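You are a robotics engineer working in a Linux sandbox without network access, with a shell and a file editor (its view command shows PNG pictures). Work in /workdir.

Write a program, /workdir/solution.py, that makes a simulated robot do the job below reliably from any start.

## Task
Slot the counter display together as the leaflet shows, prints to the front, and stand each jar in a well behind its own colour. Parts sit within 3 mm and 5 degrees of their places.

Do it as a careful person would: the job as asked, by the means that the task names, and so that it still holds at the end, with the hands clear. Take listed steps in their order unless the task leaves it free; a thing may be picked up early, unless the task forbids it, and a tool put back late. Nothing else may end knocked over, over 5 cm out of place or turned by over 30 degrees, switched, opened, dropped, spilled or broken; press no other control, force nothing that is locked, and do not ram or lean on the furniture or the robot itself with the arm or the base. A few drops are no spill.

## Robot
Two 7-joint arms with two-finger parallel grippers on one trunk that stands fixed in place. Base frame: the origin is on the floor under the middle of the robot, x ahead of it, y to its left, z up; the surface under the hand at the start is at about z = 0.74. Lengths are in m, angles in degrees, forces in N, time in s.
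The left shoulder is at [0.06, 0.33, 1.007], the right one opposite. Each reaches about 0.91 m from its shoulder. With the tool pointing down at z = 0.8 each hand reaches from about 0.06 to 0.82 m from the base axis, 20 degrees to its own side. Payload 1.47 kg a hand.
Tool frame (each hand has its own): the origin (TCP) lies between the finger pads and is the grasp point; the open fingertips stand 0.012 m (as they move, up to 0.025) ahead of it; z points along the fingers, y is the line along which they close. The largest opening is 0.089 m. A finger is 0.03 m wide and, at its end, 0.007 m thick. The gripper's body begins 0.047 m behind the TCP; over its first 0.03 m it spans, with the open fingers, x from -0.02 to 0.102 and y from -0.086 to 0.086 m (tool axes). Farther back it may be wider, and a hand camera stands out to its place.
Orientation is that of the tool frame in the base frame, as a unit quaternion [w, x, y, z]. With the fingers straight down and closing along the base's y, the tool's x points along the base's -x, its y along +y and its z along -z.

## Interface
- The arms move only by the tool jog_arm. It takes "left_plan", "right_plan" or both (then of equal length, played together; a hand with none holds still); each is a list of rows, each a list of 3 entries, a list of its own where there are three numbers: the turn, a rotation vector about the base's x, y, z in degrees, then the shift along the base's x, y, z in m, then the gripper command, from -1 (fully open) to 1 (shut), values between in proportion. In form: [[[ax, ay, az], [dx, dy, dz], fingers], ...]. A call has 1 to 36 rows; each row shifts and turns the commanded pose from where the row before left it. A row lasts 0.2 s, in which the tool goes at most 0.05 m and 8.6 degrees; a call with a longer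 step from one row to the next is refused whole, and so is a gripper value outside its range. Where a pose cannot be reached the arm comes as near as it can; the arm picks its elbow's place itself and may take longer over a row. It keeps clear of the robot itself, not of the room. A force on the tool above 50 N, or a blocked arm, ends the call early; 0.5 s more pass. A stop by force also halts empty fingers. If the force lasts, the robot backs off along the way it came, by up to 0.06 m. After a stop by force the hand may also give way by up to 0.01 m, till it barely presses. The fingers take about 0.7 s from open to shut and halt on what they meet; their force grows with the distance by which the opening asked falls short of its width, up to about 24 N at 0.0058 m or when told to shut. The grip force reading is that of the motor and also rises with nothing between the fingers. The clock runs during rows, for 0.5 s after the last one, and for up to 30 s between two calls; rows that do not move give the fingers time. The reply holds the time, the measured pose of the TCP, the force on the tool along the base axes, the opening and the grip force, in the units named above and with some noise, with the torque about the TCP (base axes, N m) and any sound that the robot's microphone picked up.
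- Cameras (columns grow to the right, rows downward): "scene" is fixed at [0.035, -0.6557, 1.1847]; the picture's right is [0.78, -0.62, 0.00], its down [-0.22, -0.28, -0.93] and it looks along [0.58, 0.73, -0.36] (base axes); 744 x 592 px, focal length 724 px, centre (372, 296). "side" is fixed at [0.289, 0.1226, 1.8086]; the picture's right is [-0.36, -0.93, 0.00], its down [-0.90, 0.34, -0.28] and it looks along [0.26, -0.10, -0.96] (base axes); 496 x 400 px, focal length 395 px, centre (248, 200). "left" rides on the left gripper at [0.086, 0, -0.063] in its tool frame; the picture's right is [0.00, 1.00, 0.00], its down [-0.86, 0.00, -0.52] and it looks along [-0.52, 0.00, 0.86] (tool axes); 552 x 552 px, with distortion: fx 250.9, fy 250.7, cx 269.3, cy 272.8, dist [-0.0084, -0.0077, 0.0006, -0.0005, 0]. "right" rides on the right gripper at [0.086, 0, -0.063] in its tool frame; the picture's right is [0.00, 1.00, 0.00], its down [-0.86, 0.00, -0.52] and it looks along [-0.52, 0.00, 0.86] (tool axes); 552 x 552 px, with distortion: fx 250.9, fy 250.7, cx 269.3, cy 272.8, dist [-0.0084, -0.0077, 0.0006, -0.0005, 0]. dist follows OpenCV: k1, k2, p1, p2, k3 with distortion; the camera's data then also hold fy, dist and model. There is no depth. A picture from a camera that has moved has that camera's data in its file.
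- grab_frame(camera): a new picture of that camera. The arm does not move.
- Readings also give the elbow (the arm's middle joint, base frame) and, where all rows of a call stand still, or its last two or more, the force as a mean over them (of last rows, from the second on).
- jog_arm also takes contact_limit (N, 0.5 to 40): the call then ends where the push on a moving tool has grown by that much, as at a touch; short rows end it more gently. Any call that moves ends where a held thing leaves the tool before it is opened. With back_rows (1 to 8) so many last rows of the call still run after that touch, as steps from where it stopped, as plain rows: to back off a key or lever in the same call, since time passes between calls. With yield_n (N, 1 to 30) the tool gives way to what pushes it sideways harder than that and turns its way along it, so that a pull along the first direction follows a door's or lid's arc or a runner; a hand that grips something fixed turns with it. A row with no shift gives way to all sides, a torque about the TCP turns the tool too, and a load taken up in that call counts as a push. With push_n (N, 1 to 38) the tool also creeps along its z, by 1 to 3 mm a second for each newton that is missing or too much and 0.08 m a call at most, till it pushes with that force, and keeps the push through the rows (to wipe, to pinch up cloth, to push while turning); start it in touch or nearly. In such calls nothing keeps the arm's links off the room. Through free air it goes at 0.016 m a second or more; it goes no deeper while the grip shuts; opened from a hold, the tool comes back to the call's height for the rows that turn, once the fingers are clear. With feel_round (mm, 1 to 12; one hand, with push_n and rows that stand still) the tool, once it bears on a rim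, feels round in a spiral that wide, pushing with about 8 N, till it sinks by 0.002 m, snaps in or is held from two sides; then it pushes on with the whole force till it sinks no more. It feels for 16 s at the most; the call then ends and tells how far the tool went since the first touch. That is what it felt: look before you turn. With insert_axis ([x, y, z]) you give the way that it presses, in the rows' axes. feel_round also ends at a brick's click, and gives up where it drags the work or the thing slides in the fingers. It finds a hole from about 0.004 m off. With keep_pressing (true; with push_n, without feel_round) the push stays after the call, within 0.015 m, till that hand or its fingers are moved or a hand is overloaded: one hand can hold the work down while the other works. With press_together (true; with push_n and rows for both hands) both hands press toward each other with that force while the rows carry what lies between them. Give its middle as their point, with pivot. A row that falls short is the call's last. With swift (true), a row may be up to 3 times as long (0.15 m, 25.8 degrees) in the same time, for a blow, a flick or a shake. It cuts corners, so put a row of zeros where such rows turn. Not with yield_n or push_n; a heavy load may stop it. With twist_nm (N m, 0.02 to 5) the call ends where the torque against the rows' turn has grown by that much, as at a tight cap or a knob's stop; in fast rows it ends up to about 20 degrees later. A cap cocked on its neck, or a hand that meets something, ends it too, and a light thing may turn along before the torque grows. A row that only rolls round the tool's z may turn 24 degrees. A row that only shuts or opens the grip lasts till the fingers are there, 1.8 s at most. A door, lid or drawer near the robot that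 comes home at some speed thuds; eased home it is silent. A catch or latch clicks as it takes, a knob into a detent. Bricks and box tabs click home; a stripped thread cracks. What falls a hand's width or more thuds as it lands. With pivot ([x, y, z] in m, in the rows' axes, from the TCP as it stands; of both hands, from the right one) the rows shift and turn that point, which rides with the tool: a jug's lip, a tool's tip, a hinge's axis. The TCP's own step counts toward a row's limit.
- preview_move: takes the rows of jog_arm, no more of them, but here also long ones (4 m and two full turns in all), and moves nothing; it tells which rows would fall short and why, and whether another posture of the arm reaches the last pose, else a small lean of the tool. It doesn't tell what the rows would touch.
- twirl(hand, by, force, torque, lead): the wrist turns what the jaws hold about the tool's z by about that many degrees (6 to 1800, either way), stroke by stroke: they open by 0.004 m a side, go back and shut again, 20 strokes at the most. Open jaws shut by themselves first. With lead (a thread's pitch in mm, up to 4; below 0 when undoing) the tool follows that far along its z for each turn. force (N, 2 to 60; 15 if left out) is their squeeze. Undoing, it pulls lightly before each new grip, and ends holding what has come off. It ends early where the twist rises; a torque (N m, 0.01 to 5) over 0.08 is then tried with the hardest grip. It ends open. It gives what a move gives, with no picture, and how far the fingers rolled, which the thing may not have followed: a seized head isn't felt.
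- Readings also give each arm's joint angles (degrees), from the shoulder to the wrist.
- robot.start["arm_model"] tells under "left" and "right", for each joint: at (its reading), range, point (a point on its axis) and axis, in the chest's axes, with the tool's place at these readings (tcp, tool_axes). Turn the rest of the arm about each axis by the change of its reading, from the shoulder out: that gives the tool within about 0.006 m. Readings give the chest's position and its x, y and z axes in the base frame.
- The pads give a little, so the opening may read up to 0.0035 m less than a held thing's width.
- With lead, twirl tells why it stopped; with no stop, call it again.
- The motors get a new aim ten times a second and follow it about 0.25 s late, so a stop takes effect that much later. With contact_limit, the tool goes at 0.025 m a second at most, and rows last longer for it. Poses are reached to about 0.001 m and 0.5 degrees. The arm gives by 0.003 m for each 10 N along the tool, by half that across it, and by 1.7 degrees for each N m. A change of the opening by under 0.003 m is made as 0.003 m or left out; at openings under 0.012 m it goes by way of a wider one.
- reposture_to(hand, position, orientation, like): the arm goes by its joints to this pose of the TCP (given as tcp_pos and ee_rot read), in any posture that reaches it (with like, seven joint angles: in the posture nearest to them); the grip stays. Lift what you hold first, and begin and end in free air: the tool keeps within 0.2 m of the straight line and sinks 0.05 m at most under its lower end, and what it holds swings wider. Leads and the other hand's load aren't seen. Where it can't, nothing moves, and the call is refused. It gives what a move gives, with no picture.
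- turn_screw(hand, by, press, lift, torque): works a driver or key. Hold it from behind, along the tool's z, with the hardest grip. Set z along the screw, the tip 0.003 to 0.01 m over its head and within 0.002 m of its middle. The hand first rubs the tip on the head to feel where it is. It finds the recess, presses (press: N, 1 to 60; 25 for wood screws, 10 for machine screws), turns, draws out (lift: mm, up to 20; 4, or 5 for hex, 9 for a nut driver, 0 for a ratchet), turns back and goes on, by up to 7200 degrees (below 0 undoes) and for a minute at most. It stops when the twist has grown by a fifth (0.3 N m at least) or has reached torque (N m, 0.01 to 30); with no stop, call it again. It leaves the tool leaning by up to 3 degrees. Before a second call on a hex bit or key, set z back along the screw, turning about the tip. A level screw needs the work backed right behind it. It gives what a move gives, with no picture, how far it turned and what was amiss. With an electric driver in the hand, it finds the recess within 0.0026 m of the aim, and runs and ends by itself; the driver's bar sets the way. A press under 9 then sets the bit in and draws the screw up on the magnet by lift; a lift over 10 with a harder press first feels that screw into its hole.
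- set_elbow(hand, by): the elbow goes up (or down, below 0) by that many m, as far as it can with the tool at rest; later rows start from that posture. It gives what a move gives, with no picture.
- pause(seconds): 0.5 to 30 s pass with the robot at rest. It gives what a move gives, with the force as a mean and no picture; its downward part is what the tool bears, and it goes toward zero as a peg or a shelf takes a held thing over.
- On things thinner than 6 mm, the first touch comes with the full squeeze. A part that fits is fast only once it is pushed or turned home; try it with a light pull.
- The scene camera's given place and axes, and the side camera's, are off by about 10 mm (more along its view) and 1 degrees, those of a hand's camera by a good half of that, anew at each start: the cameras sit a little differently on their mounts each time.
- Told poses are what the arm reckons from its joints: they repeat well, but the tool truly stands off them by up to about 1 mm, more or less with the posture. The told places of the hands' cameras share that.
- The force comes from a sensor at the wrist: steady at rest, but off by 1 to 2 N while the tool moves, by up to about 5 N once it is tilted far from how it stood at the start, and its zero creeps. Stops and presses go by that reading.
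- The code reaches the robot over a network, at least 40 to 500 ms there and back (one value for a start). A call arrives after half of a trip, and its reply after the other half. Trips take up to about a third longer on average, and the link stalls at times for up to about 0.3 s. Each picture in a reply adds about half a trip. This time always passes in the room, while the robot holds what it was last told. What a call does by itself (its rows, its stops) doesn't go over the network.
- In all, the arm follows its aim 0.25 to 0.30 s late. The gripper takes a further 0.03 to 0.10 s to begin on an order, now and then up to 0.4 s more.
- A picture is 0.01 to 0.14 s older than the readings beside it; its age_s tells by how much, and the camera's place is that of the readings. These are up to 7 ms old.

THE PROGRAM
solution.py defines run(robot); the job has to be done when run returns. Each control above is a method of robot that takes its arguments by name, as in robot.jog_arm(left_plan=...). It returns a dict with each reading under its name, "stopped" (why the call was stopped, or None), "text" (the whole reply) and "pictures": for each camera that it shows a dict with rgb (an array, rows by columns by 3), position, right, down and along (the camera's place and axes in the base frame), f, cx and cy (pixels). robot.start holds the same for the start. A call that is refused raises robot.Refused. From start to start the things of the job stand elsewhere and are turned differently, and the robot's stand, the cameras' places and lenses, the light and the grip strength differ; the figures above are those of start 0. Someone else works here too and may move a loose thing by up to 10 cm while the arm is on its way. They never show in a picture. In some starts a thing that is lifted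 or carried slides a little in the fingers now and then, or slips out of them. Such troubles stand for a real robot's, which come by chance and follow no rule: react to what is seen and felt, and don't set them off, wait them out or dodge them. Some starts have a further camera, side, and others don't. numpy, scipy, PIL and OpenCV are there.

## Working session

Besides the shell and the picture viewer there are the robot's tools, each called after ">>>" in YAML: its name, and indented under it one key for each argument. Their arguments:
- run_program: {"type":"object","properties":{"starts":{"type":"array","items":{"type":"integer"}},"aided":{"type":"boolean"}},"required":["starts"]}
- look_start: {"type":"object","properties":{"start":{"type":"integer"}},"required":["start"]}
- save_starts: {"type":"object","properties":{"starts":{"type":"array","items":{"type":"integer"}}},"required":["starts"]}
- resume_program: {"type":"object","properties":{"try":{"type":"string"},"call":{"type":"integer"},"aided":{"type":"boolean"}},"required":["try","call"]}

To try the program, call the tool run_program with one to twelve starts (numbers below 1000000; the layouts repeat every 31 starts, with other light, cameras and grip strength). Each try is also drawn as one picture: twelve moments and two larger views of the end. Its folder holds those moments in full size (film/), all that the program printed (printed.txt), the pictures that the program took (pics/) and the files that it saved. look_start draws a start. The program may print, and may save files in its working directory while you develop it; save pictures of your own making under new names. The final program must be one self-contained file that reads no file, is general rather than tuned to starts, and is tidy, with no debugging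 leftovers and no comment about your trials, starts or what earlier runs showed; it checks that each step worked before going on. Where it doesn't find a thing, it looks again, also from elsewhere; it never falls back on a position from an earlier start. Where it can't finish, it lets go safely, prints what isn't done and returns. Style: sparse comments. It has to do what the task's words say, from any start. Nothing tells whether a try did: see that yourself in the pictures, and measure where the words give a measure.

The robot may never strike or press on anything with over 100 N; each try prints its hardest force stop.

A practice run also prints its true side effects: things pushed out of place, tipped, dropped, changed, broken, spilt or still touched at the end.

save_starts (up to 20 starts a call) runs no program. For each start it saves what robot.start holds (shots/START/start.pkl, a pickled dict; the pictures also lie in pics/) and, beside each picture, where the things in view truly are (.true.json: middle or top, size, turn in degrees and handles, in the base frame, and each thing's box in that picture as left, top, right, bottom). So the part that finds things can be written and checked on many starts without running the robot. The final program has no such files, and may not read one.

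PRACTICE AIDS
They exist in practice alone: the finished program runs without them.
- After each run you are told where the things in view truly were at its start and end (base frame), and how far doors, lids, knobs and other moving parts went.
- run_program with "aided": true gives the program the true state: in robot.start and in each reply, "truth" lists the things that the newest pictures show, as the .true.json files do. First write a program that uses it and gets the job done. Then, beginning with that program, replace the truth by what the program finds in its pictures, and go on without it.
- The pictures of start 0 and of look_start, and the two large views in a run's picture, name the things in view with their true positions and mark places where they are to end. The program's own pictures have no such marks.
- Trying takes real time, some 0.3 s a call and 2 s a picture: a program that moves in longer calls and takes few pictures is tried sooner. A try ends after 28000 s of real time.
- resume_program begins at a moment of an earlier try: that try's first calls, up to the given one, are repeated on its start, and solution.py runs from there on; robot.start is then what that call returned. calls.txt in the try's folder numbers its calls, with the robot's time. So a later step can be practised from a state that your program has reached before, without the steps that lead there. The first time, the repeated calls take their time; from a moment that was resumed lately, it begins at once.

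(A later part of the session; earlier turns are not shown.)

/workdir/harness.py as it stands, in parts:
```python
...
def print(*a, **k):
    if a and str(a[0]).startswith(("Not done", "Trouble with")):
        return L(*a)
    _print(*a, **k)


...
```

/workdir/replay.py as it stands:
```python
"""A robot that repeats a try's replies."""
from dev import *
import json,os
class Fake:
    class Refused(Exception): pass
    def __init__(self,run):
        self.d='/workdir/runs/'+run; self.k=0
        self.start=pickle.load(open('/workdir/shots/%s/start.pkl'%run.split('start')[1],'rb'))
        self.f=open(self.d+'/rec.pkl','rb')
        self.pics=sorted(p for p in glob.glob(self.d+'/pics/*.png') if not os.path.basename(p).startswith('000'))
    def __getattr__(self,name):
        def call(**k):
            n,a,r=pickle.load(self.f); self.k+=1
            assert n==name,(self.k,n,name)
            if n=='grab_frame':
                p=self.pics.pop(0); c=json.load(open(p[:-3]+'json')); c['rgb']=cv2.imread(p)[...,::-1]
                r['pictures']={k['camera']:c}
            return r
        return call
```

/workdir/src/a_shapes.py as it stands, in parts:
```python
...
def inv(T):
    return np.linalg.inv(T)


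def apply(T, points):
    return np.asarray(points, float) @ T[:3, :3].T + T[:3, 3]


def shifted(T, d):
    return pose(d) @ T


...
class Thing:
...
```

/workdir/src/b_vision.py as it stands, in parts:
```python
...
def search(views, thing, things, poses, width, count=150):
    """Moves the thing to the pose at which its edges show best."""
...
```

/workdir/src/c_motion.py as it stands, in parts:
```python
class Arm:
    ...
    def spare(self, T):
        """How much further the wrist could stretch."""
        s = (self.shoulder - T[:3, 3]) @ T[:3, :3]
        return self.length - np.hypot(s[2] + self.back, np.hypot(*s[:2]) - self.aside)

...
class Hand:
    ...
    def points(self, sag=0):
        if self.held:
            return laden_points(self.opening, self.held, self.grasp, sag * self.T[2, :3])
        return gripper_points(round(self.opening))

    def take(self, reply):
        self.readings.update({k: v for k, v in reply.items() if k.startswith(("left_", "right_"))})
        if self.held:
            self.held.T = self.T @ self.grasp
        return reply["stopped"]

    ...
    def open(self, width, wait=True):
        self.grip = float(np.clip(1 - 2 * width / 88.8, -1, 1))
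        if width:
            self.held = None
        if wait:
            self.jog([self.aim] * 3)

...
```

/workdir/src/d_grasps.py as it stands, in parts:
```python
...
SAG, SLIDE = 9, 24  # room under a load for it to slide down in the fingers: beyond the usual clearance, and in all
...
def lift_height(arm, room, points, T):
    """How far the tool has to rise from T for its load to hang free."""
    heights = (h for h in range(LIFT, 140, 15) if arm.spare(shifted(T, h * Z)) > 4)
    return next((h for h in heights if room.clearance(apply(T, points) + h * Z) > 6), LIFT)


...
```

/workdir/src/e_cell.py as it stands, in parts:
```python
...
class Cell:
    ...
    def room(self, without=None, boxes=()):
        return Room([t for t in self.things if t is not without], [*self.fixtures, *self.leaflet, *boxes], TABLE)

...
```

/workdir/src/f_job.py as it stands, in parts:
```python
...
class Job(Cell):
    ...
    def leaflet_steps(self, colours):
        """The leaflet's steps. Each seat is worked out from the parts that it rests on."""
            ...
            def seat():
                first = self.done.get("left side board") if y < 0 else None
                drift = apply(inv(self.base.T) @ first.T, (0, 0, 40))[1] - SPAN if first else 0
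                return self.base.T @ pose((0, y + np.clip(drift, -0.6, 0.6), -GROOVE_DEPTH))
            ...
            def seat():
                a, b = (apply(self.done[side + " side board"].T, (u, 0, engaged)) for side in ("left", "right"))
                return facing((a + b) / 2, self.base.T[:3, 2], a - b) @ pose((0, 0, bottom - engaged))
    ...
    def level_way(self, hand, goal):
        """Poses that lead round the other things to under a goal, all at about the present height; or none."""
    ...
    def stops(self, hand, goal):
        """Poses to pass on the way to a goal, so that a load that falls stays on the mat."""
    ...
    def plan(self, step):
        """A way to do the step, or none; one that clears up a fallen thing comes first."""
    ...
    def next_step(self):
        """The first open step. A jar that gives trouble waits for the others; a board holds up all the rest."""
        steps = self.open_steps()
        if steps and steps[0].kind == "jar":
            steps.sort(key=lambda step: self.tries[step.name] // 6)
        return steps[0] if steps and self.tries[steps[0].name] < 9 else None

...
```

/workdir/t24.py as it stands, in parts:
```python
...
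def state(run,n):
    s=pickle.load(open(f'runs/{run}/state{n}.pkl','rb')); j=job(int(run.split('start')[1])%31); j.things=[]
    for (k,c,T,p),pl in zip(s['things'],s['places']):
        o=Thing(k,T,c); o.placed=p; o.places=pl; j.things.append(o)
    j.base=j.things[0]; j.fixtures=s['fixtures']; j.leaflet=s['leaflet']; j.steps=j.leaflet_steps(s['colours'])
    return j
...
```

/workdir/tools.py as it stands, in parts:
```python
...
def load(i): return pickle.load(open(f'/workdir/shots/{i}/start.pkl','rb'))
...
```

View /workdir/runs/039_start202/film.png

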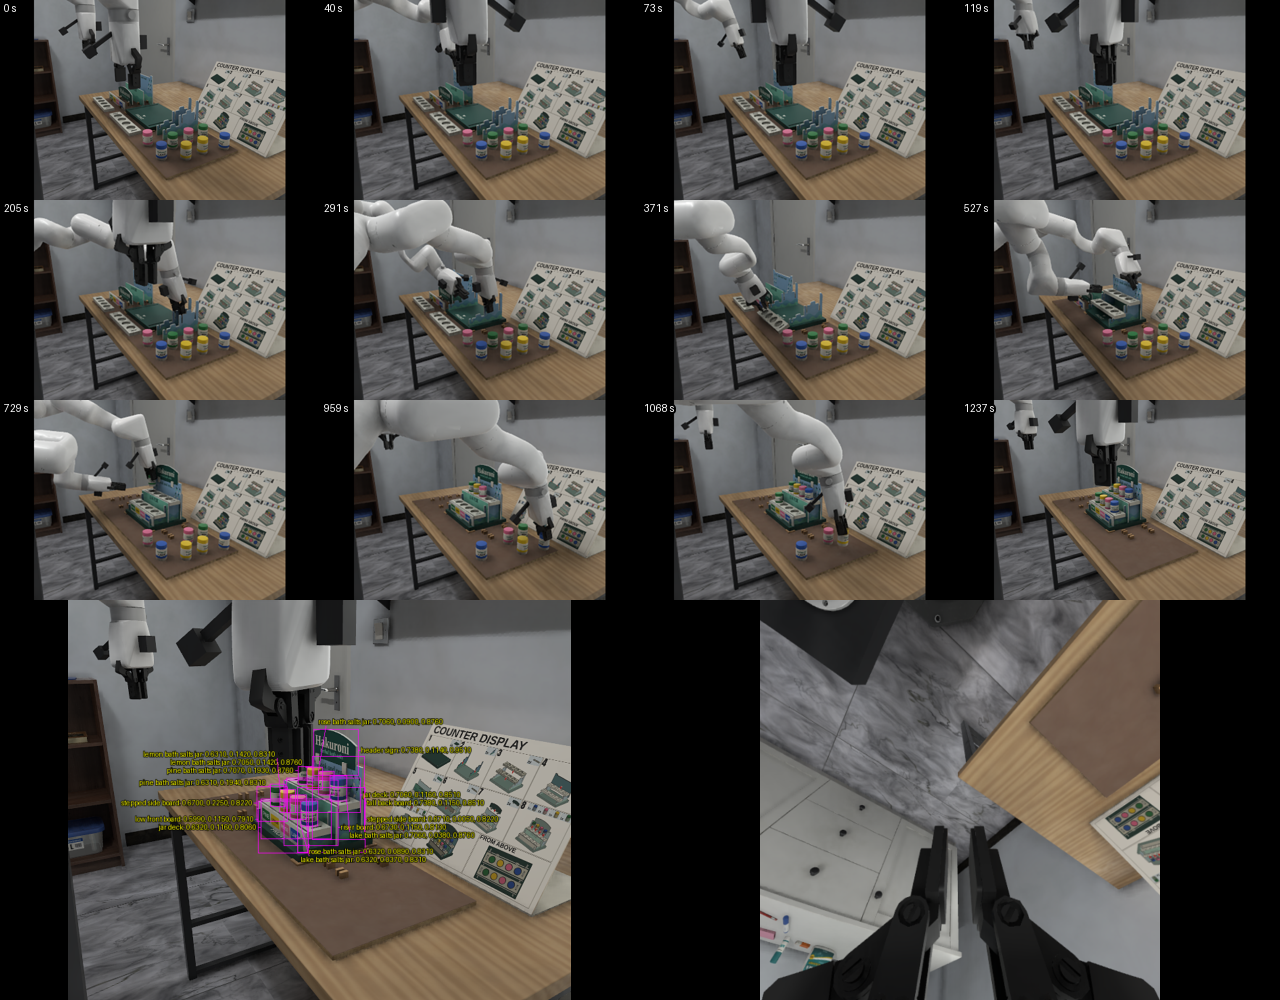

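>>> run_program:
  starts: [206,207,208,209,210,211]

```text
start 206: the program ran to its end; ended at 1239 s after 712 calls; force stops 0; side effects: none; picture: runs/040_start206/film.png
truly, at the start (base frame, m): stepped side board middle [0.623, -0.057, 0.816], turned -90.0 degrees; stepped side board middle [0.623, -0.105, 0.816], turned -90.0 degrees; jar deck middle [0.48, 0.5, 0.756], turned -95.0 degrees; jar deck middle [0.467, 0.115, 0.756], turned -90.0 degrees; low front board middle [0.535, 0.4, 0.771], turned -90.0 degrees; riser board middle [0.646, 0.4, 0.793], turned -90.0 degrees; tall back board middle [0.702, 0.4, 0.831], turned -90.0 degrees; header sign middle [0.59, 0.4, 0.794], turned -90.0 degrees; pine bath salts jar middle [0.68, -0.17, 0.777], turned -104.0 degrees; lemon bath salts jar middle [0.54, -0.25, 0.777], turned -77.0 degrees; rose bath salts jar middle [0.47, -0.09, 0.777], turned -100.0 degrees; lake bath salts jar middle [0.68, -0.25, 0.777], turned -73.0 degrees; pine bath salts jar middle [0.54, -0.17, 0.777], turned -96.0 degrees; lemon bath salts jar middle [0.61, -0.25, 0.777], turned -69.0 degrees; rose bath salts jar middle [0.61, -0.17, 0.777], turned -92.0 degrees; lake bath salts jar middle [0.48, -0.192, 0.777], turned 79.0 degrees
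truly, at the end (base frame, m): stepped side board middle [0.62, 0.225, 0.822], turned -90.0 degrees; stepped side board middle [0.621, 0.005, 0.822], turned -90.0 degrees; jar deck middle [0.656, 0.115, 0.851], turned -90.0 degrees; jar deck middle [0.581, 0.116, 0.806], turned -90.0 degrees; low front board middle [0.55, 0.115, 0.791], turned -90.0 degrees; riser board middle [0.623, 0.115, 0.813], turned -90.0 degrees; tall back board middle [0.688, 0.115, 0.851], turned -90.0 degrees; header sign middle [0.688, 0.115, 0.951], turned -90.0 degrees; pine bath salts jar middle [0.581, 0.194, 0.831], turned -58.0 degrees; lemon bath salts jar middle [0.655, 0.142, 0.876], turned 0.0 degrees; rose bath salts jar middle [0.656, 0.09, 0.876], turned -99.0 degrees; lake bath salts jar middle [0.655, 0.036, 0.876], turned -28.0 degrees; pine bath salts jar middle [0.656, 0.193, 0.876], turned -96.0 degrees; lemon bath salts jar middle [0.581, 0.141, 0.831], turned -1.0 degrees; rose bath salts jar middle [0.581, 0.09, 0.831], turned -100.0 degrees; lake bath salts jar middle [0.581, 0.037, 0.831], turned 80.0 degrees
Trouble with the upper deck: the left hand was stopped on its way.
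Trouble with the front board: it does not lift.

start 207: the program ran to its end; ended at 1011 s after 599 calls; force stops 0; side effects: none; picture: runs/040_start207/film.png
truly, at the start (base frame, m): stepped side board middle [0.623, -0.157, 0.816], turned -90.0 degrees; stepped side board middle [0.623, -0.205, 0.816], turned -90.0 degrees; jar deck middle [0.467, 0.3, 0.756], turned -90.0 degrees; jar deck middle [0.467, 0.015, 0.756], turned -90.0 degrees; low front board middle [0.535, 0.3, 0.771], turned -90.0 degrees; riser board middle [0.646, 0.3, 0.793], turned -90.0 degrees; tall back board middle [0.702, 0.3, 0.831], turned -90.0 degrees; header sign middle [0.59, 0.3, 0.794], turned -90.0 degrees; pine bath salts jar middle [0.68, -0.27, 0.777], turned -104.0 degrees; lemon bath salts jar middle [0.54, -0.35, 0.777], turned -77.0 degrees; rose bath salts jar middle [0.47, -0.19, 0.777], turned -100.0 degrees; lake bath salts jar middle [0.699, -0.362, 0.777], turned 42.0 degrees; pine bath salts jar middle [0.54, -0.27, 0.777], turned -96.0 degrees; lemon bath salts jar middle [0.61, -0.35, 0.777], turned -69.0 degrees; rose bath salts jar middle [0.61, -0.27, 0.777], turned -92.0 degrees; lake bath salts jar middle [0.453, -0.329, 0.777], turned -167.0 degrees
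truly, at the end (base frame, m): stepped side board middle [0.621, 0.125, 0.822], turned -90.0 degrees; stepped side board middle [0.62, -0.095, 0.822], turned -90.0 degrees; jar deck middle [0.656, 0.015, 0.851], turned -90.0 degrees; jar deck middle [0.582, 0.015, 0.806], turned -90.0 degrees; low front board middle [0.55, 0.015, 0.791], turned -90.0 degrees; riser board middle [0.623, 0.016, 0.813], turned -90.0 degrees; tall back board middle [0.689, 0.015, 0.851], turned -90.0 degrees; header sign middle [0.689, 0.015, 0.951], turned -90.0 degrees; pine bath salts jar middle [0.657, 0.093, 0.876], turned -73.0 degrees; lemon bath salts jar middle [0.655, 0.041, 0.876], turned 14.0 degrees; rose bath salts jar middle [0.655, -0.011, 0.876], turned -33.0 degrees; lake bath salts jar middle [0.656, -0.063, 0.876], turned 95.0 degrees; pine bath salts jar middle [0.583, 0.094, 0.831], turned -72.0 degrees; lemon bath salts jar middle [0.582, 0.042, 0.831], turned -124.0 degrees; rose bath salts jar middle [0.582, -0.01, 0.831], turned -79.0 degrees; lake bath salts jar middle [0.581, -0.063, 0.831], turned -153.0 degrees

start 208: the program ran to its end; ended at 994 s after 604 calls; force stops 0; side effects: none; picture: runs/040_start208/film.png
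truly, at the start (base frame, m): stepped side board middle [0.573, -0.007, 0.816], turned -90.0 degrees; stepped side board middle [0.573, -0.055, 0.816], turned -90.0 degrees; jar deck middle [0.417, 0.45, 0.756], turned -90.0 degrees; jar deck middle [0.417, 0.165, 0.756], turned -90.0 degrees; low front board middle [0.485, 0.45, 0.771], turned -90.0 degrees; riser board middle [0.596, 0.45, 0.793], turned -90.0 degrees; tall back board middle [0.652, 0.45, 0.831], turned -90.0 degrees; header sign middle [0.54, 0.45, 0.794], turned -90.0 degrees; pine bath salts jar middle [0.63, -0.12, 0.777], turned -104.0 degrees; lemon bath salts jar middle [0.49, -0.2, 0.777], turned -77.0 degrees; rose bath salts jar middle [0.42, -0.04, 0.777], turned -100.0 degrees; lake bath salts jar middle [0.622, -0.189, 0.777], turned 121.0 degrees; pine bath salts jar middle [0.49, -0.12, 0.777], turned -96.0 degrees; lemon bath salts jar middle [0.56, -0.2, 0.777], turned -69.0 degrees; rose bath salts jar middle [0.563, -0.105, 0.777], turned -138.0 degrees; lake bath salts jar middle [0.42, -0.16, 0.777], turned -115.0 degrees
truly, at the end (base frame, m): stepped side board middle [0.571, 0.275, 0.822], turned -90.0 degrees; stepped side board middle [0.571, 0.055, 0.822], turned -90.0 degrees; jar deck middle [0.606, 0.165, 0.851], turned -90.0 degrees; jar deck middle [0.532, 0.165, 0.806], turned -90.0 degrees; low front board middle [0.5, 0.165, 0.791], turned -90.0 degrees; riser board middle [0.572, 0.165, 0.813], turned -90.0 degrees; tall back board middle [0.639, 0.165, 0.851], turned -90.0 degrees; header sign middle [0.639, 0.165, 0.951], turned -90.0 degrees; pine bath salts jar middle [0.533, 0.243, 0.831], turned -87.0 degrees; lemon bath salts jar middle [0.606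, 0.191, 0.876], turned -62.0 degrees; rose bath salts jar middle [0.532, 0.139, 0.831], turned -100.0 degrees; lake bath salts jar middle [0.533, 0.087, 0.831], turned 135.0 degrees; pine bath salts jar middle [0.607, 0.243, 0.876], turned -97.0 degrees; lemon bath salts jar middle [0.533, 0.191, 0.831], turned -53.0 degrees; rose bath salts jar middle [0.607, 0.139, 0.876], turned -129.0 degrees; lake bath salts jar middle [0.605, 0.087, 0.876], turned -108.0 degrees

start 209: the program ran to its end; ended at 1108 s after 598 calls; force stops 0; side effects: none; picture: runs/040_start209/film.png
truly, at the start (base frame, m): stepped side board middle [0.673, -0.107, 0.816], turned -90.0 degrees; stepped side board middle [0.673, -0.155, 0.816], turned -90.0 degrees; jar deck middle [0.517, 0.35, 0.756], turned -90.0 degrees; jar deck middle [0.517, 0.065, 0.756], turned -90.0 degrees; low front board middle [0.585, 0.35, 0.771], turned -90.0 degrees; riser board middle [0.696, 0.35, 0.793], turned -90.0 degrees; tall back board middle [0.752, 0.35, 0.831], turned -90.0 degrees; header sign middle [0.64, 0.35, 0.794], turned -90.0 degrees; pine bath salts jar middle [0.73, -0.22, 0.777], turned -104.0 degrees; lemon bath salts jar middle [0.59, -0.3, 0.777], turned -77.0 degrees; rose bath salts jar middle [0.52, -0.14, 0.777], turned -100.0 degrees; lake bath salts jar middle [0.735, -0.313, 0.777], turned 152.0 degrees; pine bath salts jar middle [0.581, -0.229, 0.777], turned -108.0 degrees; lemon bath salts jar middle [0.66, -0.3, 0.777], turned -69.0 degrees; rose bath salts jar middle [0.66, -0.22, 0.777], turned -92.0 degrees; lake bath salts jar middle [0.52, -0.26, 0.777], turned -115.0 degrees
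truly, at the end (base frame, m): stepped side board middle [0.67, 0.175, 0.822], turned -90.0 degrees; stepped side board middle [0.67, -0.045, 0.822], turned -90.0 degrees; jar deck middle [0.705, 0.066, 0.851], turned -90.0 degrees; jar deck middle [0.631, 0.065, 0.806], turned -90.0 degrees; low front board middle [0.599, 0.066, 0.791], turned -90.0 degrees; riser board middle [0.672, 0.065, 0.813], turned -90.0 degrees; tall back board middle [0.738, 0.065, 0.851], turned -90.0 degrees; header sign middle [0.738, 0.064, 0.951], turned -90.0 degrees; pine bath salts jar middle [0.632, 0.144, 0.831], turned -73.0 degrees; lemon bath salts jar middle [0.705, 0.092, 0.876], turned -2.0 degrees; rose bath salts jar middle [0.705, 0.039, 0.876], turned -92.0 degrees; lake bath salts jar middle [0.705, -0.013, 0.876], turned 176.0 degrees; pine bath salts jar middle [0.703, 0.143, 0.876], turned -41.0 degrees; lemon bath salts jar middle [0.631, 0.092, 0.831], turned -17.0 degrees; rose bath salts jar middle [0.632, 0.039, 0.831], turned -79.0 degrees; lake bath salts jar middle [0.632, -0.012, 0.831], turned -100.0 degrees

start 210: the program ran to its end; ended at 1253 s after 601 calls; force stops 0; side effects: none; picture: runs/040_start210/film.png
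truly, at the start (base frame, m): stepped side board middle [0.623, -0.107, 0.816], turned -90.0 degrees; stepped side board middle [0.623, -0.155, 0.816], turned -90.0 degrees; jar deck middle [0.467, 0.35, 0.756], turned -90.0 degrees; jar deck middle [0.469, 0.021, 0.756], turned 92.0 degrees; low front board middle [0.535, 0.35, 0.771], turned -90.0 degrees; riser board middle [0.646, 0.35, 0.793], turned -90.0 degrees; tall back board middle [0.702, 0.35, 0.831], turned -90.0 degrees; header sign middle [0.59, 0.35, 0.794], turned -90.0 degrees; pine bath salts jar middle [0.68, -0.22, 0.777], turned -104.0 degrees; lemon bath salts jar middle [0.54, -0.3, 0.777], turned -77.0 degrees; rose bath salts jar middle [0.453, -0.171, 0.777], turned 113.0 degrees; lake bath salts jar middle [0.671, -0.309, 0.777], turned -23.0 degrees; pine bath salts jar middle [0.54, -0.22, 0.777], turned -96.0 degrees; lemon bath salts jar middle [0.61, -0.3, 0.777], turned -69.0 degrees; rose bath salts jar middle [0.61, -0.22, 0.777], turned -92.0 degrees; lake bath salts jar middle [0.453, -0.277, 0.777], turned 51.0 degrees
truly, at the end (base frame, m): stepped side board middle [0.62, 0.175, 0.822], turned -90.0 degrees; stepped side board middle [0.621, -0.045, 0.822], turned -90.0 degrees; jar deck middle [0.656, 0.065, 0.851], turned -90.0 degrees; jar deck middle [0.581, 0.065, 0.806], turned 90.0 degrees; low front board middle [0.55, 0.065, 0.791], turned -90.0 degrees; riser board middle [0.622, 0.065, 0.813], turned -90.0 degrees; tall back board middle [0.688, 0.065, 0.851], turned -90.0 degrees; header sign middle [0.689, 0.065, 0.951], turned -90.0 degrees; pine bath salts jar middle [0.582, 0.144, 0.831], turned -66.0 degrees; lemon bath salts jar middle [0.581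, 0.091, 0.831], turned -63.0 degrees; rose bath salts jar middle [0.656, 0.039, 0.876], turned 123.0 degrees; lake bath salts jar middle [0.657, -0.013, 0.876], turned 32.0 degrees; pine bath salts jar middle [0.655, 0.144, 0.876], turned -36.0 degrees; lemon bath salts jar middle [0.657, 0.091, 0.876], turned -8.0 degrees; rose bath salts jar middle [0.582, 0.039, 0.831], turned -79.0 degrees; lake bath salts jar middle [0.581, -0.012, 0.831], turned 65.0 degrees

start 211: the program ran to its end; ended at 3409 s after 1882 calls; force stops 0; side effects: display pine on the floor; picture: runs/040_start211/film.png
truly, at the start (base frame, m): stepped side board middle [0.573, -0.107, 0.816], turned -90.0 degrees; stepped side board middle [0.573, -0.155, 0.816], turned -90.0 degrees; jar deck middle [0.425, 0.418, 0.756], turned 98.0 degrees; jar deck middle [0.407, 0.117, 0.756], turned -102.0 degrees; low front board middle [0.485, 0.35, 0.771], turned -90.0 degrees; riser board middle [0.596, 0.35, 0.793], turned -90.0 degrees; tall back board middle [0.652, 0.35, 0.831], turned -90.0 degrees; header sign middle [0.54, 0.35, 0.794], turned -90.0 degrees; pine bath salts jar middle [0.63, -0.22, 0.777], turned -104.0 degrees; lemon bath salts jar middle [0.479, -0.28, 0.777], turned -168.0 degrees; rose bath salts jar middle [0.42, -0.14, 0.777], turned -100.0 degrees; lake bath salts jar middle [0.63, -0.3, 0.777], turned -73.0 degrees; pine bath salts jar middle [0.49, -0.22, 0.777], turned -96.0 degrees; lemon bath salts jar middle [0.56, -0.3, 0.777], turned -69.0 degrees; rose bath salts jar middle [0.56, -0.22, 0.777], turned -92.0 degrees; lake bath salts jar middle [0.42, -0.26, 0.777], turned -115.0 degrees
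truly, at the end (base frame, m): stepped side board middle [0.571, 0.175, 0.822], turned -90.0 degrees; stepped side board middle [0.57, -0.045, 0.822], turned -90.0 degrees; jar deck middle [0.606, 0.065, 0.851], turned 90.0 degrees; jar deck middle [0.532, 0.066, 0.806], turned -90.0 degrees; low front board middle [0.5, 0.065, 0.791], turned -90.0 degrees; riser board middle [0.573, 0.065, 0.813], turned -90.0 degrees; tall back board middle [0.639, 0.065, 0.851], turned -90.0 degrees; header sign middle [0.639, 0.065, 0.951], turned -90.0 degrees; pine bath salts jar middle [0.607, 0.143, 0.876], turned 77.0 degrees; lemon bath salts jar middle [0.606, 0.091, 0.876], turned -100.0 degrees; rose bath salts jar middle [0.606, 0.039, 0.876], turned -92.0 degrees; lake bath salts jar middle [0.604, -0.012, 0.876], turned -34.0 degrees; pine bath salts jar middle [0.551, -0.25, 0.018], turned -43.0 degrees; lemon bath salts jar middle [0.533, 0.092, 0.831], turned 7.0 degrees; rose bath salts jar middle [0.532, 0.04, 0.831], turned -80.0 degrees; lake bath salts jar middle [0.531, -0.012, 0.831], turned -99.0 degrees
Trouble with the left side board: it does not lift.
Trouble with the pine jar in the upper deck: the right hand was stopped on its way.
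Trouble with the lake jar in the upper deck: the right hand was stopped on its way.
Trouble with the pine jar in the lower deck: the right hand was stopped on its way.
Trouble with the pine jar in the lower deck: it is not to be seen.
Trouble with the pine jar in the lower deck: it is not to be seen.
Trouble with the pine jar in the lower deck: it is not to be seen.
Not done: the pine jar in the lower deck.
```

View /workdir/runs/040_start211/film.png

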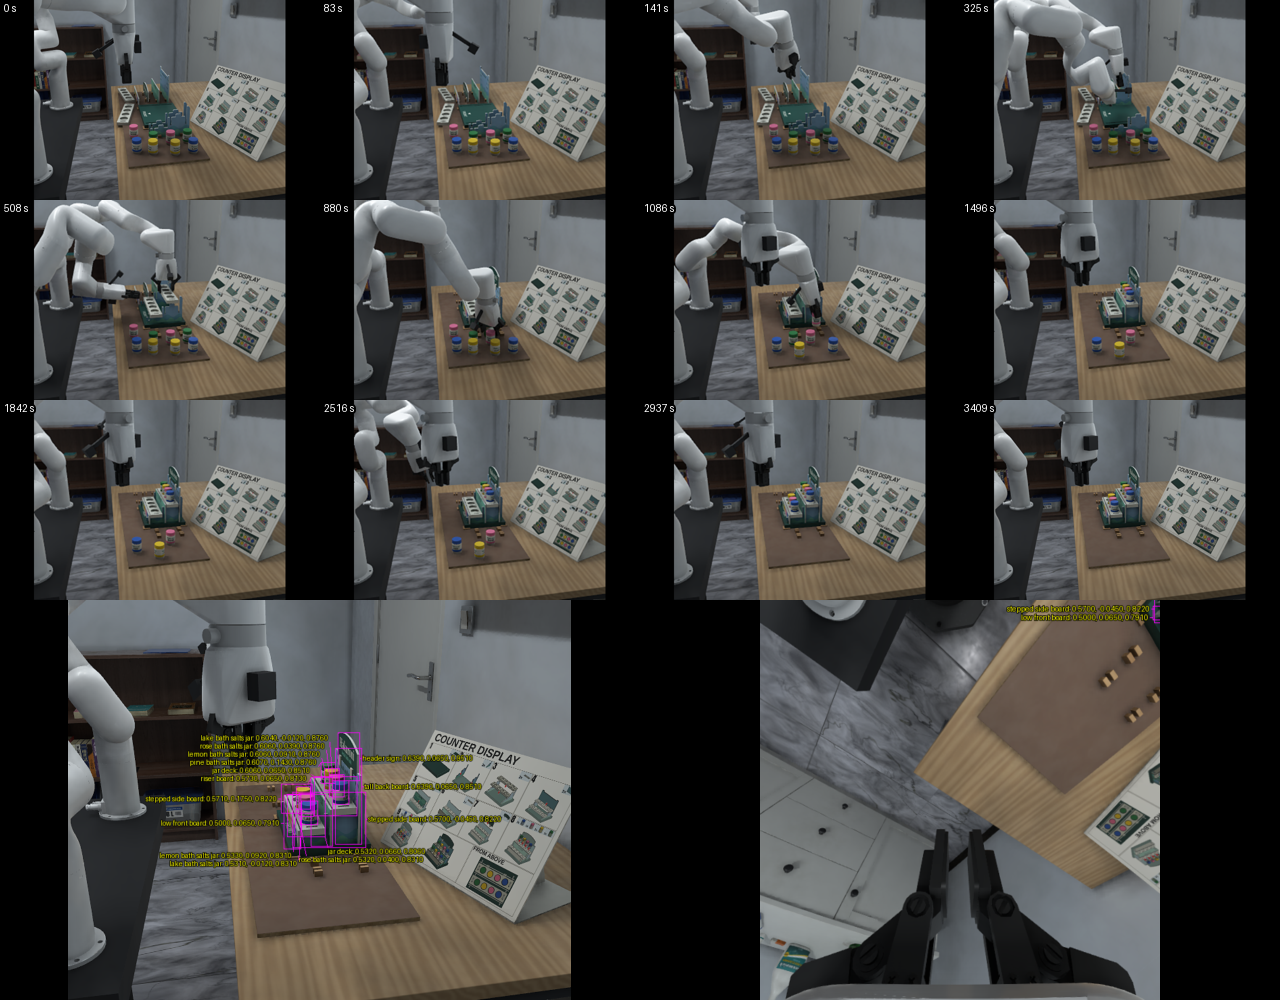

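```bash
cd /workdir; cp solution.py old/final_v6.py
awk '{print $1,$2,$4}' runs/040_start211/calls.txt | sed -n 520,600p | awk '{printf "%s:%s ", $1, substr($3,1,3)}'; echo; for r in 021 025 029 030 031 032; do for d in runs/${r}_*; do grep -H -E "FALLEN (pine|lemon|rose|lake)" $d/log.txt | head -0; awk -v d=$d '/left the tool/{l=$0; f=1} /FALLEN/{if(f&&$0~/pine|lemon|rose|lake/){split(l,a," F "); print d, a[1], "->", $0}; f=0}' $d/log.txt; done; done | sed 's/  */ /g; s/runs\///; s/true.*//; s/\[[0-9]* [0-9]*s\] FALLEN//; s/ [0-9]*s\]/]/' | cut -c1-150
```

```text
520:jog 521:rep 522:pre 523:jog 524:jog 525:gra 526:gra 527:jog 528:jog 529:gra 530:gra 531:jog 532:gra 533:gra 534:jog 535:jog 536:gra 537:gra 538:pre 539:jog 540:pre 541:jog 542:rep 543:pre 544:jog 545:jog 546:gra 547:jog 548:gra 549:jog 550:jog 551:pre 552:jog 553:jog 554:pre 555:jog 556:rep 557:pre 558:jog 559:gra 560:pre 561:jog 562:gra 563:pre 564:jog 565:gra 566:pre 567:jog 568:gra 569:pre 570:jog 571:gra 572:pre 573:jog 574:rep 575:pre 576:jog 577:gra 578:pre 579:jog 580:jog 581:gra 582:jog 583:gra 584:jog 585:jog 586:pre 587:jog 588:pre 589:jog 590:gra 591:gra 592:jog 593:jog 594:gra 595:gra 596:jog 597:gra 598:gra 599:jog 600:jog 
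021_start101 [488] jog r n18 [ 656.5 -294.2 882.1] ->  lemon [ 648.7 -340. 765.8] tilt 88 
021_start110 [618] jog r n14 [ 693.8 -309.9 872.2] ->  lemon [ 700.2 -336.1 777.4] tilt 0 
021_start110 [704] jog r n5 c15 [ 569.3 -362.7 839.1] ->  lake [ 571.8 -358.9 778.4] tilt 0 
021_start113 [554] jog r n18 [ 607.3 -245.5 887. ] ->  lemon [ 640.1 -215.6 767.5] tilt 90 
021_start98 [442] jog r n31 [656.7 -62.5 886.8] ->  pine [ 613.6 -104. 766.5] tilt 90 
025_start121 [541] jog r n17 [627. -54.5 907.7] ->  lemon [682.5 -55. 767.4] tilt 89 
025_start123 [495] jog r n7 c15 [ 488.7 -353.1 849.4] ->  lemon [ 489.1 -349.9 777.5] tilt 0 
025_start125 [407] jog r n18 [ 618.9 -239.9 915. ] ->  lemon [ 616.7 -315.2 766.8] tilt 89 
025_start125 [625] jog r n13 [ 504.3 -211.6 869.1] ->  lake [ 489.4 -190.6 767.6] tilt 89 
029_start6 [634] jog r n13 [ 630.8 -105.4 909.8] ->  lake NONE 
030_start137 [403] jog l n1 [ 585.9 -197. 850.1] ->  lemon [ 562.4 -234.6 766. ] tilt 88 
030_start138 [362] jog r n7 c15 [ 538.4 -344.4 843.2] ->  lemon [ 538. -350.2 778.4] tilt 0 
031_start163 [710] jog r n7 c15 [ 677. -261.7 841.1] ->  rose [ 675.1 -259.4 777.7] tilt 0 
031_start172 [463] jog r n7 [ 736.8 -254.8 854.5] ->  rose [ 723.6 -293.6 778.9] tilt 0 
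032_start177 [524] jog l n8 [507.5 -27.8 857.4] ->  rose [476.9 -31.5 777.3] tilt 0 
032_start178 [492] jog l n23 [ 523.1 -127.6 885.2] ->  rose [498.8 -95.5 768. ] tilt 88 
032_start180 [423] jog r n7 c15 [ 630.2 -299.5 850.1] ->  lake [ 630.3 -299.5 776.3] tilt 0 
032_start180 [519] jog r n11 [ 506.7 -197.8 854.1] ->  lemon [ 498.5 -228. 777.6] tilt 0 
```

```bash
cd /workdir; sed -n 548,556p runs/040_start211/calls.txt | tr '\n' ';'; cat > solution.py <<'EOF'
def run(robot):
    s = robot.start
    print(s["stopped"], s["right_tcp_pos"], s["right_ee_rot"], s["right_opening"], s["time_s"])
    for _ in range(9):
        r = robot.grab_frame(camera="scene")
        print(r.get("time_s"), [(t["centre"], t.get("tilt")) for t in r["truth"] if "pine" in t["name"] and t["centre"][2] < 0.86])
EOF
```

```text
548 1155.8 s grab_frame;549 1157.7 s jog_arm;550 1160.0 s jog_arm;551 1160.4 s preview_move;552 1163.3 s jog_arm;553 1166.4 s jog_arm;554 1166.9 s preview_move;555 1170.4 s jog_arm;556 1177.0 s reposture_to;
```

>>> resume_program:
  try: "040_start211"
  call: 552
  aided: true

```text
start 211: the program ran to its end; ended at 1168 s after 9 calls; force stops 0; side effects: none; picture: runs/041_start211/film.png
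truly, at the start (base frame, m): stepped side board middle [0.573, -0.107, 0.816], turned -90.0 degrees; stepped side board middle [0.573, -0.155, 0.816], turned -90.0 degrees; jar deck middle [0.425, 0.418, 0.756], turned 98.0 degrees; jar deck middle [0.407, 0.117, 0.756], turned -102.0 degrees; low front board middle [0.485, 0.35, 0.771], turned -90.0 degrees; riser board middle [0.596, 0.35, 0.793], turned -90.0 degrees; tall back board middle [0.652, 0.35, 0.831], turned -90.0 degrees; header sign middle [0.54, 0.35, 0.794], turned -90.0 degrees; pine bath salts jar middle [0.63, -0.22, 0.777], turned -104.0 degrees; lemon bath salts jar middle [0.479, -0.28, 0.777], turned -168.0 degrees; rose bath salts jar middle [0.42, -0.14, 0.777], turned -100.0 degrees; lake bath salts jar middle [0.63, -0.3, 0.777], turned -73.0 degrees; pine bath salts jar middle [0.49, -0.22, 0.777], turned -96.0 degrees; lemon bath salts jar middle [0.56, -0.3, 0.777], turned -69.0 degrees; rose bath salts jar middle [0.56, -0.22, 0.777], turned -92.0 degrees; lake bath salts jar middle [0.42, -0.26, 0.777], turned -115.0 degrees
truly, at the end (base frame, m): stepped side board middle [0.571, 0.175, 0.822], turned -90.0 degrees; stepped side board middle [0.57, -0.045, 0.822], turned -90.0 degrees; jar deck middle [0.606, 0.065, 0.851], turned 90.0 degrees; jar deck middle [0.532, 0.066, 0.806], turned -90.0 degrees; low front board middle [0.5, 0.065, 0.791], turned -90.0 degrees; riser board middle [0.573, 0.065, 0.813], turned -90.0 degrees; tall back board middle [0.639, 0.065, 0.851], turned -90.0 degrees; header sign middle [0.639, 0.065, 0.951], turned -90.0 degrees; pine bath salts jar middle [0.607, 0.143, 0.876], turned 77.0 degrees; lemon bath salts jar middle [0.606,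 0.091, 0.876], turned -100.0 degrees; rose bath salts jar middle [0.606, 0.039, 0.876], turned -92.0 degrees; lake bath salts jar middle [0.627, -0.228, 0.767], turned 163.0 degrees; pine bath salts jar middle [0.49, -0.22, 0.777], turned -96.0 degrees; lemon bath salts jar middle [0.498, -0.313, 0.777], turned -14.0 degrees; rose bath salts jar middle [0.56, -0.22, 0.777], turned -92.0 degrees; lake bath salts jar middle [0.42, -0.26, 0.777], turned -115.0 degrees
stopped in row 12 (right hand): the held thing left the tool; the commanded pose is now the measured one [0.611, -0.1512, 0.9251] [0.002, -0.016, 1.0, 0.0] 0.0 1163.3
None [([0.49, -0.22, 0.777], 0)]
None [([0.49, -0.22, 0.777], 0)]
None [([0.49, -0.22, 0.777], 0)]
None [([0.49, -0.22, 0.777], 0)]
None [([0.49, -0.22, 0.777], 0)]
None [([0.49, -0.22, 0.777], 0)]
None [([0.49, -0.22, 0.777], 0)]
None [([0.49, -0.22, 0.777], 0)]
None [([0.49, -0.22, 0.777], 0)]
```

```bash
cd /workdir; cp old/final_v6.py solution.py; md5sum solution.py; grep -n "LIFT\b\|SLIDE\|SAG" src/*.py | cut -c1-170; grep -n "def lift_height" -A14 src/d_grasps.py
```

```text
b671dce329dcfdd3ce0de73b68f809f3  solution.py
src/d_grasps.py:20:APPROACH, LIFT = 22, 32
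src/d_grasps.py:21:SAG, SLIDE = 9, 24  # room under a load for it to slide down in the fingers: beyond the usual clearance, and in all
src/d_grasps.py:155:        options.append((cost + reach_cost(arm, way[0], way[3], shifted(way[-1], LIFT * Z)), stance, way))
src/d_grasps.py:207:    heights = (h for h in range(LIFT, 140, 15) if arm.spare(shifted(T, h * Z)) > 4)
src/d_grasps.py:208:    return next((h for h in heights if room.clearance(apply(T, points) + h * Z) > 6), LIFT)
src/d_grasps.py:214:    points = laden_points(grip.width, thing, inv(grip.tool), SAG * start[2, :3])
src/e_cell.py:112:        return clear_way(hand.arm, self.room(hand.held, hand.other.bulk()), hand.points(SAG), start, joints, goal)
src/f_job.py:124:                if not self.withdraw(hand, lift_height(hand.arm, self.room(thing), hand.points(SLIDE), hand.aim), 15):
src/f_job.py:220:        room, start, points = self.room(hand.held), shifted(hand.aim, 6 * Z), hand.points(SAG)
src/f_job.py:324:                    if self.travel(hand, shifted(goal, (LIFT + SAG) * Z)):
205:def lift_height(arm, room, points, T):
206-    """How far the tool has to rise from T for its load to hang free."""
207-    heights = (h for h in range(LIFT, 140, 15) if arm.spare(shifted(T, h * Z)) > 4)
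208-    return next((h for h in heights if room.clearance(apply(T, points) + h * Z) > 6), LIFT)
209-
210-
211-def carry_cost(arm, room, thing, grip, joints, goal):
212-    """The cost of carrying the thing from a posture to a pose of the tool."""
213-    start = arm.frames(joints)[0]
214-    points = laden_points(grip.width, thing, inv(grip.tool), SAG * start[2, :3])
215-    start = shifted(start, lift_height(arm, room, points, start) * Z)
216-    way = clear_way(arm, room, points, start, joints, goal)
217-    if way is None:
218-        return DETOUR
219-    return gap(start, goal)[1] / 120 + (max(T[2, 3] for T in way) - goal[2, 3]) / 100
```

```bash
cd /workdir; sed -n 600,650p runs/040_start211/calls.txt | awk '{printf "%s:%s(%d) ", $1, substr($4,1,3), $2}'
```

```text
600:jog(1259) 601:gra(1259) 602:gra(1259) 603:pre(1261) 604:jog(1266) 605:jog(1268) 606:rep(1272) 607:rep(1276) 608:pre(1277) 609:jog(1280) 610:jog(1282) 611:gra(1283) 612:jog(1286) 613:gra(1287) 614:jog(1288) 615:jog(1292) 616:pre(1292) 617:jog(1294) 618:jog(1297) 619:pre(1298) 620:jog(1301) 621:rep(1308) 622:pre(1308) 623:jog(1312) 624:gra(1312) 625:pre(1313) 626:jog(1314) 627:gra(1314) 628:pre(1315) 629:jog(1317) 630:gra(1317) 631:pre(1317) 632:jog(1319) 633:gra(1319) 634:pre(1321) 635:jog(1323) 636:gra(1324) 637:pre(1324) 638:jog(1327) 639:rep(1333) 640:pre(1333) 641:jog(1337) 642:gra(1337) 643:pre(1338) 644:jog(1342) 645:rep(1347) 646:pre(1348) 647:jog(1351) 648:gra(1352) 649:pre(1352) 650:jog(1354) 
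```

```bash
cd /workdir; cat > solution.py <<'EOF'
def run(robot):
    s = robot.start
    print(s["stopped"], s["right_tcp_pos"], s["right_ee_rot"], s["right_opening"], s["time_s"])
    for _ in range(14):
        r = robot.grab_frame(camera="scene")
        print([(t["centre"], t.get("tilt")) for t in r["truth"] if "pine" in t["name"] and t["centre"][2] < 0.86], end=" ")
EOF
```

```text
(no output)
```

>>> resume_program:
  try: "040_start211"
  call: 617
  aided: true

```text
start 211: the program ran to its end; ended at 1301 s after 14 calls; force stops 0; side effects: display pine is still touched; picture: runs/042_start211/film.png
truly, at the start (base frame, m): stepped side board middle [0.573, -0.107, 0.816], turned -90.0 degrees; stepped side board middle [0.573, -0.155, 0.816], turned -90.0 degrees; jar deck middle [0.425, 0.418, 0.756], turned 98.0 degrees; jar deck middle [0.407, 0.117, 0.756], turned -102.0 degrees; low front board middle [0.485, 0.35, 0.771], turned -90.0 degrees; riser board middle [0.596, 0.35, 0.793], turned -90.0 degrees; tall back board middle [0.652, 0.35, 0.831], turned -90.0 degrees; header sign middle [0.54, 0.35, 0.794], turned -90.0 degrees; pine bath salts jar middle [0.63, -0.22, 0.777], turned -104.0 degrees; lemon bath salts jar middle [0.479, -0.28, 0.777], turned -168.0 degrees; rose bath salts jar middle [0.42, -0.14, 0.777], turned -100.0 degrees; lake bath salts jar middle [0.63, -0.3, 0.777], turned -73.0 degrees; pine bath salts jar middle [0.49, -0.22, 0.777], turned -96.0 degrees; lemon bath salts jar middle [0.56, -0.3, 0.777], turned -69.0 degrees; rose bath salts jar middle [0.56, -0.22, 0.777], turned -92.0 degrees; lake bath salts jar middle [0.42, -0.26, 0.777], turned -115.0 degrees
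truly, at the end (base frame, m): stepped side board middle [0.571, 0.175, 0.822], turned -90.0 degrees; stepped side board middle [0.57, -0.045, 0.822], turned -90.0 degrees; jar deck middle [0.606, 0.065, 0.851], turned 90.0 degrees; jar deck middle [0.532, 0.066, 0.806], turned -90.0 degrees; low front board middle [0.5, 0.065, 0.791], turned -90.0 degrees; riser board middle [0.573, 0.065, 0.813], turned -90.0 degrees; tall back board middle [0.639, 0.065, 0.851], turned -90.0 degrees; header sign middle [0.639, 0.065, 0.951], turned -90.0 degrees; pine bath salts jar middle [0.607, 0.143, 0.876], turned 77.0 degrees; lemon bath salts jar middle [0.606, 0.091, 0.876], turned -100.0 degrees; rose bath salts jar middle [0.606, 0.039, 0.876], turned -92.0 degrees; lake bath salts jar middle [0.596, -0.017, 0.875], turned -68.0 degrees; pine bath salts jar middle [0.533, -0.123, 0.816], turned -88.0 degrees; lemon bath salts jar middle [0.498, -0.313, 0.777], turned -14.0 degrees; rose bath salts jar middle [0.56, -0.22, 0.777], turned -92.0 degrees; lake bath salts jar middle [0.42, -0.26, 0.777], turned -115.0 degrees
None [0.5325, -0.123, 0.8456] [0.006, -0.072, 0.997, 0.001] 0.0357 1292.8
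[([0.533, -0.123, 0.816], 1)] [([0.533, -0.123, 0.816], 1)] [([0.533, -0.123, 0.816], 1)] [([0.533, -0.123, 0.816], 1)] [([0.533, -0.123, 0.816], 1)] [([0.533, -0.123, 0.816], 1)] [([0.533, -0.123, 0.816], 1)] [([0.533, -0.123, 0.816], 1)] [([0.533, -0.123, 0.816], 1)] [([0.533, -0.123, 0.816], 1)] [([0.533, -0.123, 0.816], 1)] [([0.533, -0.123, 0.816], 1)] [([0.533, -0.123, 0.816], 1)] [([0.533, -0.123, 0.816], 1)]
```

```bash
cd /workdir; cp old/final_v6.py solution.py; md5sum solution.py; sed -n 1,60p src/d_grasps.py | cut -c1-150
```

```text
b671dce329dcfdd3ce0de73b68f809f3  solution.py


# closing, width: the thing's axis that the fingers shut along, and its size there; spans: other sizes to pinch;
# mouth, hover: heights over the seat; pivot: height in the thing about which it may lean as it goes in
Handling = namedtuple("Handling", "closing width spans depths mouth hover pivot")
HANDLING = {"side": Handling(Y, 5, (13, 44, 57), (14, 22, 30), 14, 24, None),
            "deck": Handling(X, 54, (15,), (8, 10.5), 13, 22, 8),
            "back": Handling(X, 5, (24,), (14, 22, 30), 40, 100, 48),
            "riser": Handling(X, 5, (), (10, 14, 18), 40, 100, None),
            "front": Handling(X, 5, (44,), (7, 8.5), 15.5, 54, None),
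            "header": Handling(X, 5, (75,), (14, 22, 30), 16, 36, 10),
            "jar": Handling(Y, 36, (57,), (12, 16, 22), 11, 28, None)}
# tool: its pose on the thing; out: the way off the thing; depth: how far it is along that way
Grip = namedtuple("Grip", "cost tool width out depth hook", defaults=[None])
# stance: how the tool comes down; scoop, swing: its shifts to get under the edge and, once shut, to raise it
Hook = namedtuple("Hook", "stance opening scoop swing")
Site = namedtuple("Site", "cost stance opening rise joints")
# One hand's share of a move. Where the other hand takes over, put is the thing's pose at the meeting.
Leg = namedtuple("Leg", "cost hand thing grip take put")
APPROACH, LIFT = 22, 32
SAG, SLIDE = 9, 24  # room under a load for it to slide down in the fingers: beyond the usual clearance, and in all
DETOUR, HAND_OVER = 14, 7  # the costs of a carry that takes a change of posture, and of a change of hands


def openings(width):
    return [min(88, round(width) + more) for more in ((8, 17, 31) if width < 10 else (6, 12, 22))]


def well_grips(kind):
    """Grips on a deck whose sides can't be reached: a finger in each of two wells."""
    tips = [np.array([0, (a + b) / 2, DECK_THICK - 8]) for a, b in zip(WELLS, WELLS[1:])] * (kind == "deck")
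    return [Grip(7 + abs(tip[1]) / 30, facing(tip + finger_reach(27) * Z, -Z, flip * Y), 27, Z, 8)
            for tip in tips for flip in (1, -1)]


@functools.lru_cache(None)
def grips(kind):
    """Grips from above, by which a thing can be fitted, the surest first."""
    shape, how = SHAPES[kind], HANDLING[kind]
    along = X + Y - how.closing
    places = shape.points @ along
    reach = finger_reach(how.width)
    pad = np.stack(np.meshgrid(np.arange(-14, 15, 2), 24 * (kind == "deck"), reach - np.arange(1, 34, 2)), -1)
    stations = {"jar": [0], "side": [-8, 15, 25, 35, 45]}.get(kind, np.arange(-84, 85, 21))
    tilts = {"jar": range(0, 76, 15), "side": np.arange(0, 61, 7.5)}.get(kind, range(-75, 76, 15))
    found = well_grips(kind)
    for s, depth, tilt, flip in itertools.product(stations, how.depths, tilts, (1, -1)):
        z = np.sin(np.radians(tilt)) * along - np.cos(np.radians(tilt)) * Z
        top = shape.points[np.abs(places - s) < 6, 2].max()
        tip = (s + 8 * (kind == "jar") * z @ along) * along + (top - depth) * Z
        tool = facing(tip - reach * z, z, flip * how.closing)
        P = apply(tool, pad.reshape(-1, 3))
        area = 4 * np.any([(np.abs(apply(inv(T), P)) <= half).all(1) for T, half in shape.boxes], 0).sum()
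        if area > 150:
            blind = kind == "jar" and tool[0, 0] > 0
            cost = 500 / area + abs(s - shape.middle @ along) / 60 + (tilt / 50) ** 2 + 1.5 * blind
            found.append(Grip(cost, tool, how.width, -z if kind == "jar" else Z, depth + 16 * abs(z @ along)))
    for y, tilt, flip in itertools.product((113, -113), (15, 25, 35), (1, -1)) if kind == "back" else ():
        z = pose(turn=-tilt * Y)[:3, :3] @ -Z  # by an ear, which reaches further
        tip = np.array([0, y, 154.7 - 2.5 * z[0] / z[2]])
```

```bash
cd /workdir; cat > t48.py <<'EOF'
import re,glob,sys,collections
C=collections.Counter()
for d in sorted(sum((glob.glob('runs/%s_*'%r) for r in sys.argv[1:]),[])):
    step=None; lift=None
    for l in open(d+'/log.txt'):
        m=re.search(r'STEP \d+ (.*) real',l)
        if m: step=m[1]; lift=None; continue
        m=re.search(r'jog ([lr]) n\d+( c\S+)? \[([^\]]*)\]',l)
        if not m or not step or 'jar' not in step: continue
        p=list(map(float,m[3].split()))
        if m[2]==' c15' and lift is None: lift=(m[1],p)
        elif lift and lift[0]==m[1]:
            C[step.split()[-2],m[1],'low' if p[2]<lift[1][2]+15 else 'HIGH','lift>45' if lift[1][2]>858 else '']+=1; step=None
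for k in sorted(C): print(k,C[k])
EOF
python3 t48.py 031 032
```

```text
('lower', 'l', 'low', '') 4
('lower', 'r', 'HIGH', '') 4
('lower', 'r', 'low', '') 55
('upper', 'l', 'HIGH', '') 4
('upper', 'l', 'low', '') 8
('upper', 'r', 'HIGH', '') 30
('upper', 'r', 'low', '') 21
```

```bash
cd /workdir; cat > t49.py <<'EOF'
from replay import *
import re,collections
C=collections.Counter()
def setpose(h,T,w):
    x,y,z,q=Rotation.from_matrix(T[:3,:3]).as_quat()
    h.readings.update({h.name+'_tcp_pos':T[:3,3]/1e3,h.name+'_ee_rot':[q,x,y,z],h.name+'_opening':w/1e3}); h.aim=T
for d in sorted(glob.glob('/workdir/runs/032_*')+glob.glob('/workdir/runs/031_*'))[::2]:
    seen=set()
    for f in sorted(glob.glob(d+'/state*.pkl'),key=lambda f:int(re.findall(r'state(\d+)',f)[0])):
        s=pickle.load(open(f,'rb')); n=len(s['done'])
        if not 8<=n<13 or n in seen: continue
        seen.add(n)
        job=Job(Fake('032_start163'))
        for kind,colour,T,placed in s['things']:
            job.things.append(Thing(kind,T,colour)); job.things[-1].placed=placed
        job.base,job.fixtures,job.leaflet=job.things[0],s['fixtures'],s['leaflet']
        job.steps=job.leaflet_steps(s['colours']); step=job.next_step()
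        legs=job.plan(step)
        if len(legs)!=1: continue
        leg=legs[0]; h=leg.hand; t=leg.thing
        T=t.T@leg.take.stance@leg.grip.tool; h.held,h.hold,h.grasp=t,leg.grip,inv(T)@t.T
        setpose(h,T,36); T=shifted(T,lift_height(h.arm,job.room(t),h.points(SLIDE),T)*Z); setpose(h,T,36); t.T=T@h.grasp
        goal=shifted(step.seat()@leg.put.stance,36*Z)@inv(h.grasp)
        aside=job.base.T[:3,1]; here,there=(apply(inv(job.base.T),(A@h.grasp)[:3,3])[1] for A in (h.aim,goal))
        r=''.join('x' if job.level_way(h,shifted(goal,(y*np.sign(here)-there)*aside)) else '.' for y in (190,205,220,235,250))
        st=job.stops(h,goal)
        print(d[-3:],n,h.name[0],'here %d x %d'%(here,apply(inv(job.base.T),t.T[:3,3])[0]),r,'spare %d'%h.arm.spare(T),len(st),end=' | ')
    print()
EOF
python3 t49.py
```

```text
160 8 r here -284 x -80 ..... spare 116 1 | 160 9 r here -364 x -80 ..x.. spare 186 1 | 160 10 l here -204 x -150 ..... spare 90 1 | 160 11 r here -324 x -150 ..x.. spare 239 1 | 160 12 r here -291 x 52 ..xx. spare 70 1 | 
163 8 r here -284 x 59 .xxxx spare 110 1 | 163 9 r here -286 x -78 ..... spare 160 1 | 163 10 r here -286 x -78 ..... spare 258 1 | 163 11 r here -286 x -78 ..... spare 258 1 | 163 12 r here -283 x 60 ..... spare 131 1 | 
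172 8 r here -284 x 59 ..xxx spare 84 1 | 172 9 r here -364 x -80 ..... spare 175 1 | 172 10 r here -284 x -10 .xxxx spare 126 1 | 172 11 r here -364 x 59 xxxxx spare 63 2 | 172 12 r here -298 x -90 xxxxx spare 180 2 | 
174 8 r here -284 x 59 ..xxx spare 138 1 | 174 9 r here -364 x -80 ..... spare 252 1 | 174 10 r here -204 x -150 ..xx. spare 289 1 | 174 11 r here -324 x -150 .xx.. spare 301 1 | 174 12 r here -300 x -83 xxxx. spare 238 2 | 

176 8 r here -284 x 59 ..xxx spare 137 1 | 176 9 r here -364 x -80 ..... spare 250 1 | 176 10 r here -204 x -150 .xxx. spare 289 1 | 176 11 r here -343 x -167 .xx.. spare 312 1 | 176 12 r here -284 x -80 xxxx. spare 231 2 | 
178 8 r here -293 x -89 ..... spare 172 1 | 178 9 r here -364 x -80 ..x.. spare 234 1 | 178 10 l here -204 x -150 ..... spare 108 1 | 178 11 r here -377 x 64 ..... spare 108 1 | 178 12 r here -284 x 59 ..xx. spare 101 1 | 
180 8 r here -284 x 59 ..xxx spare 174 1 | 180 9 r here -364 x -10 ..... spare 243 1 | 180 10 l here -204 x -150 xxxx. spare 166 2 | 180 11 r here -364 x 59 .xxxx spare 146 1 | 180 12 r here -284 x -80 xxxx. spare 287 2 | 
```

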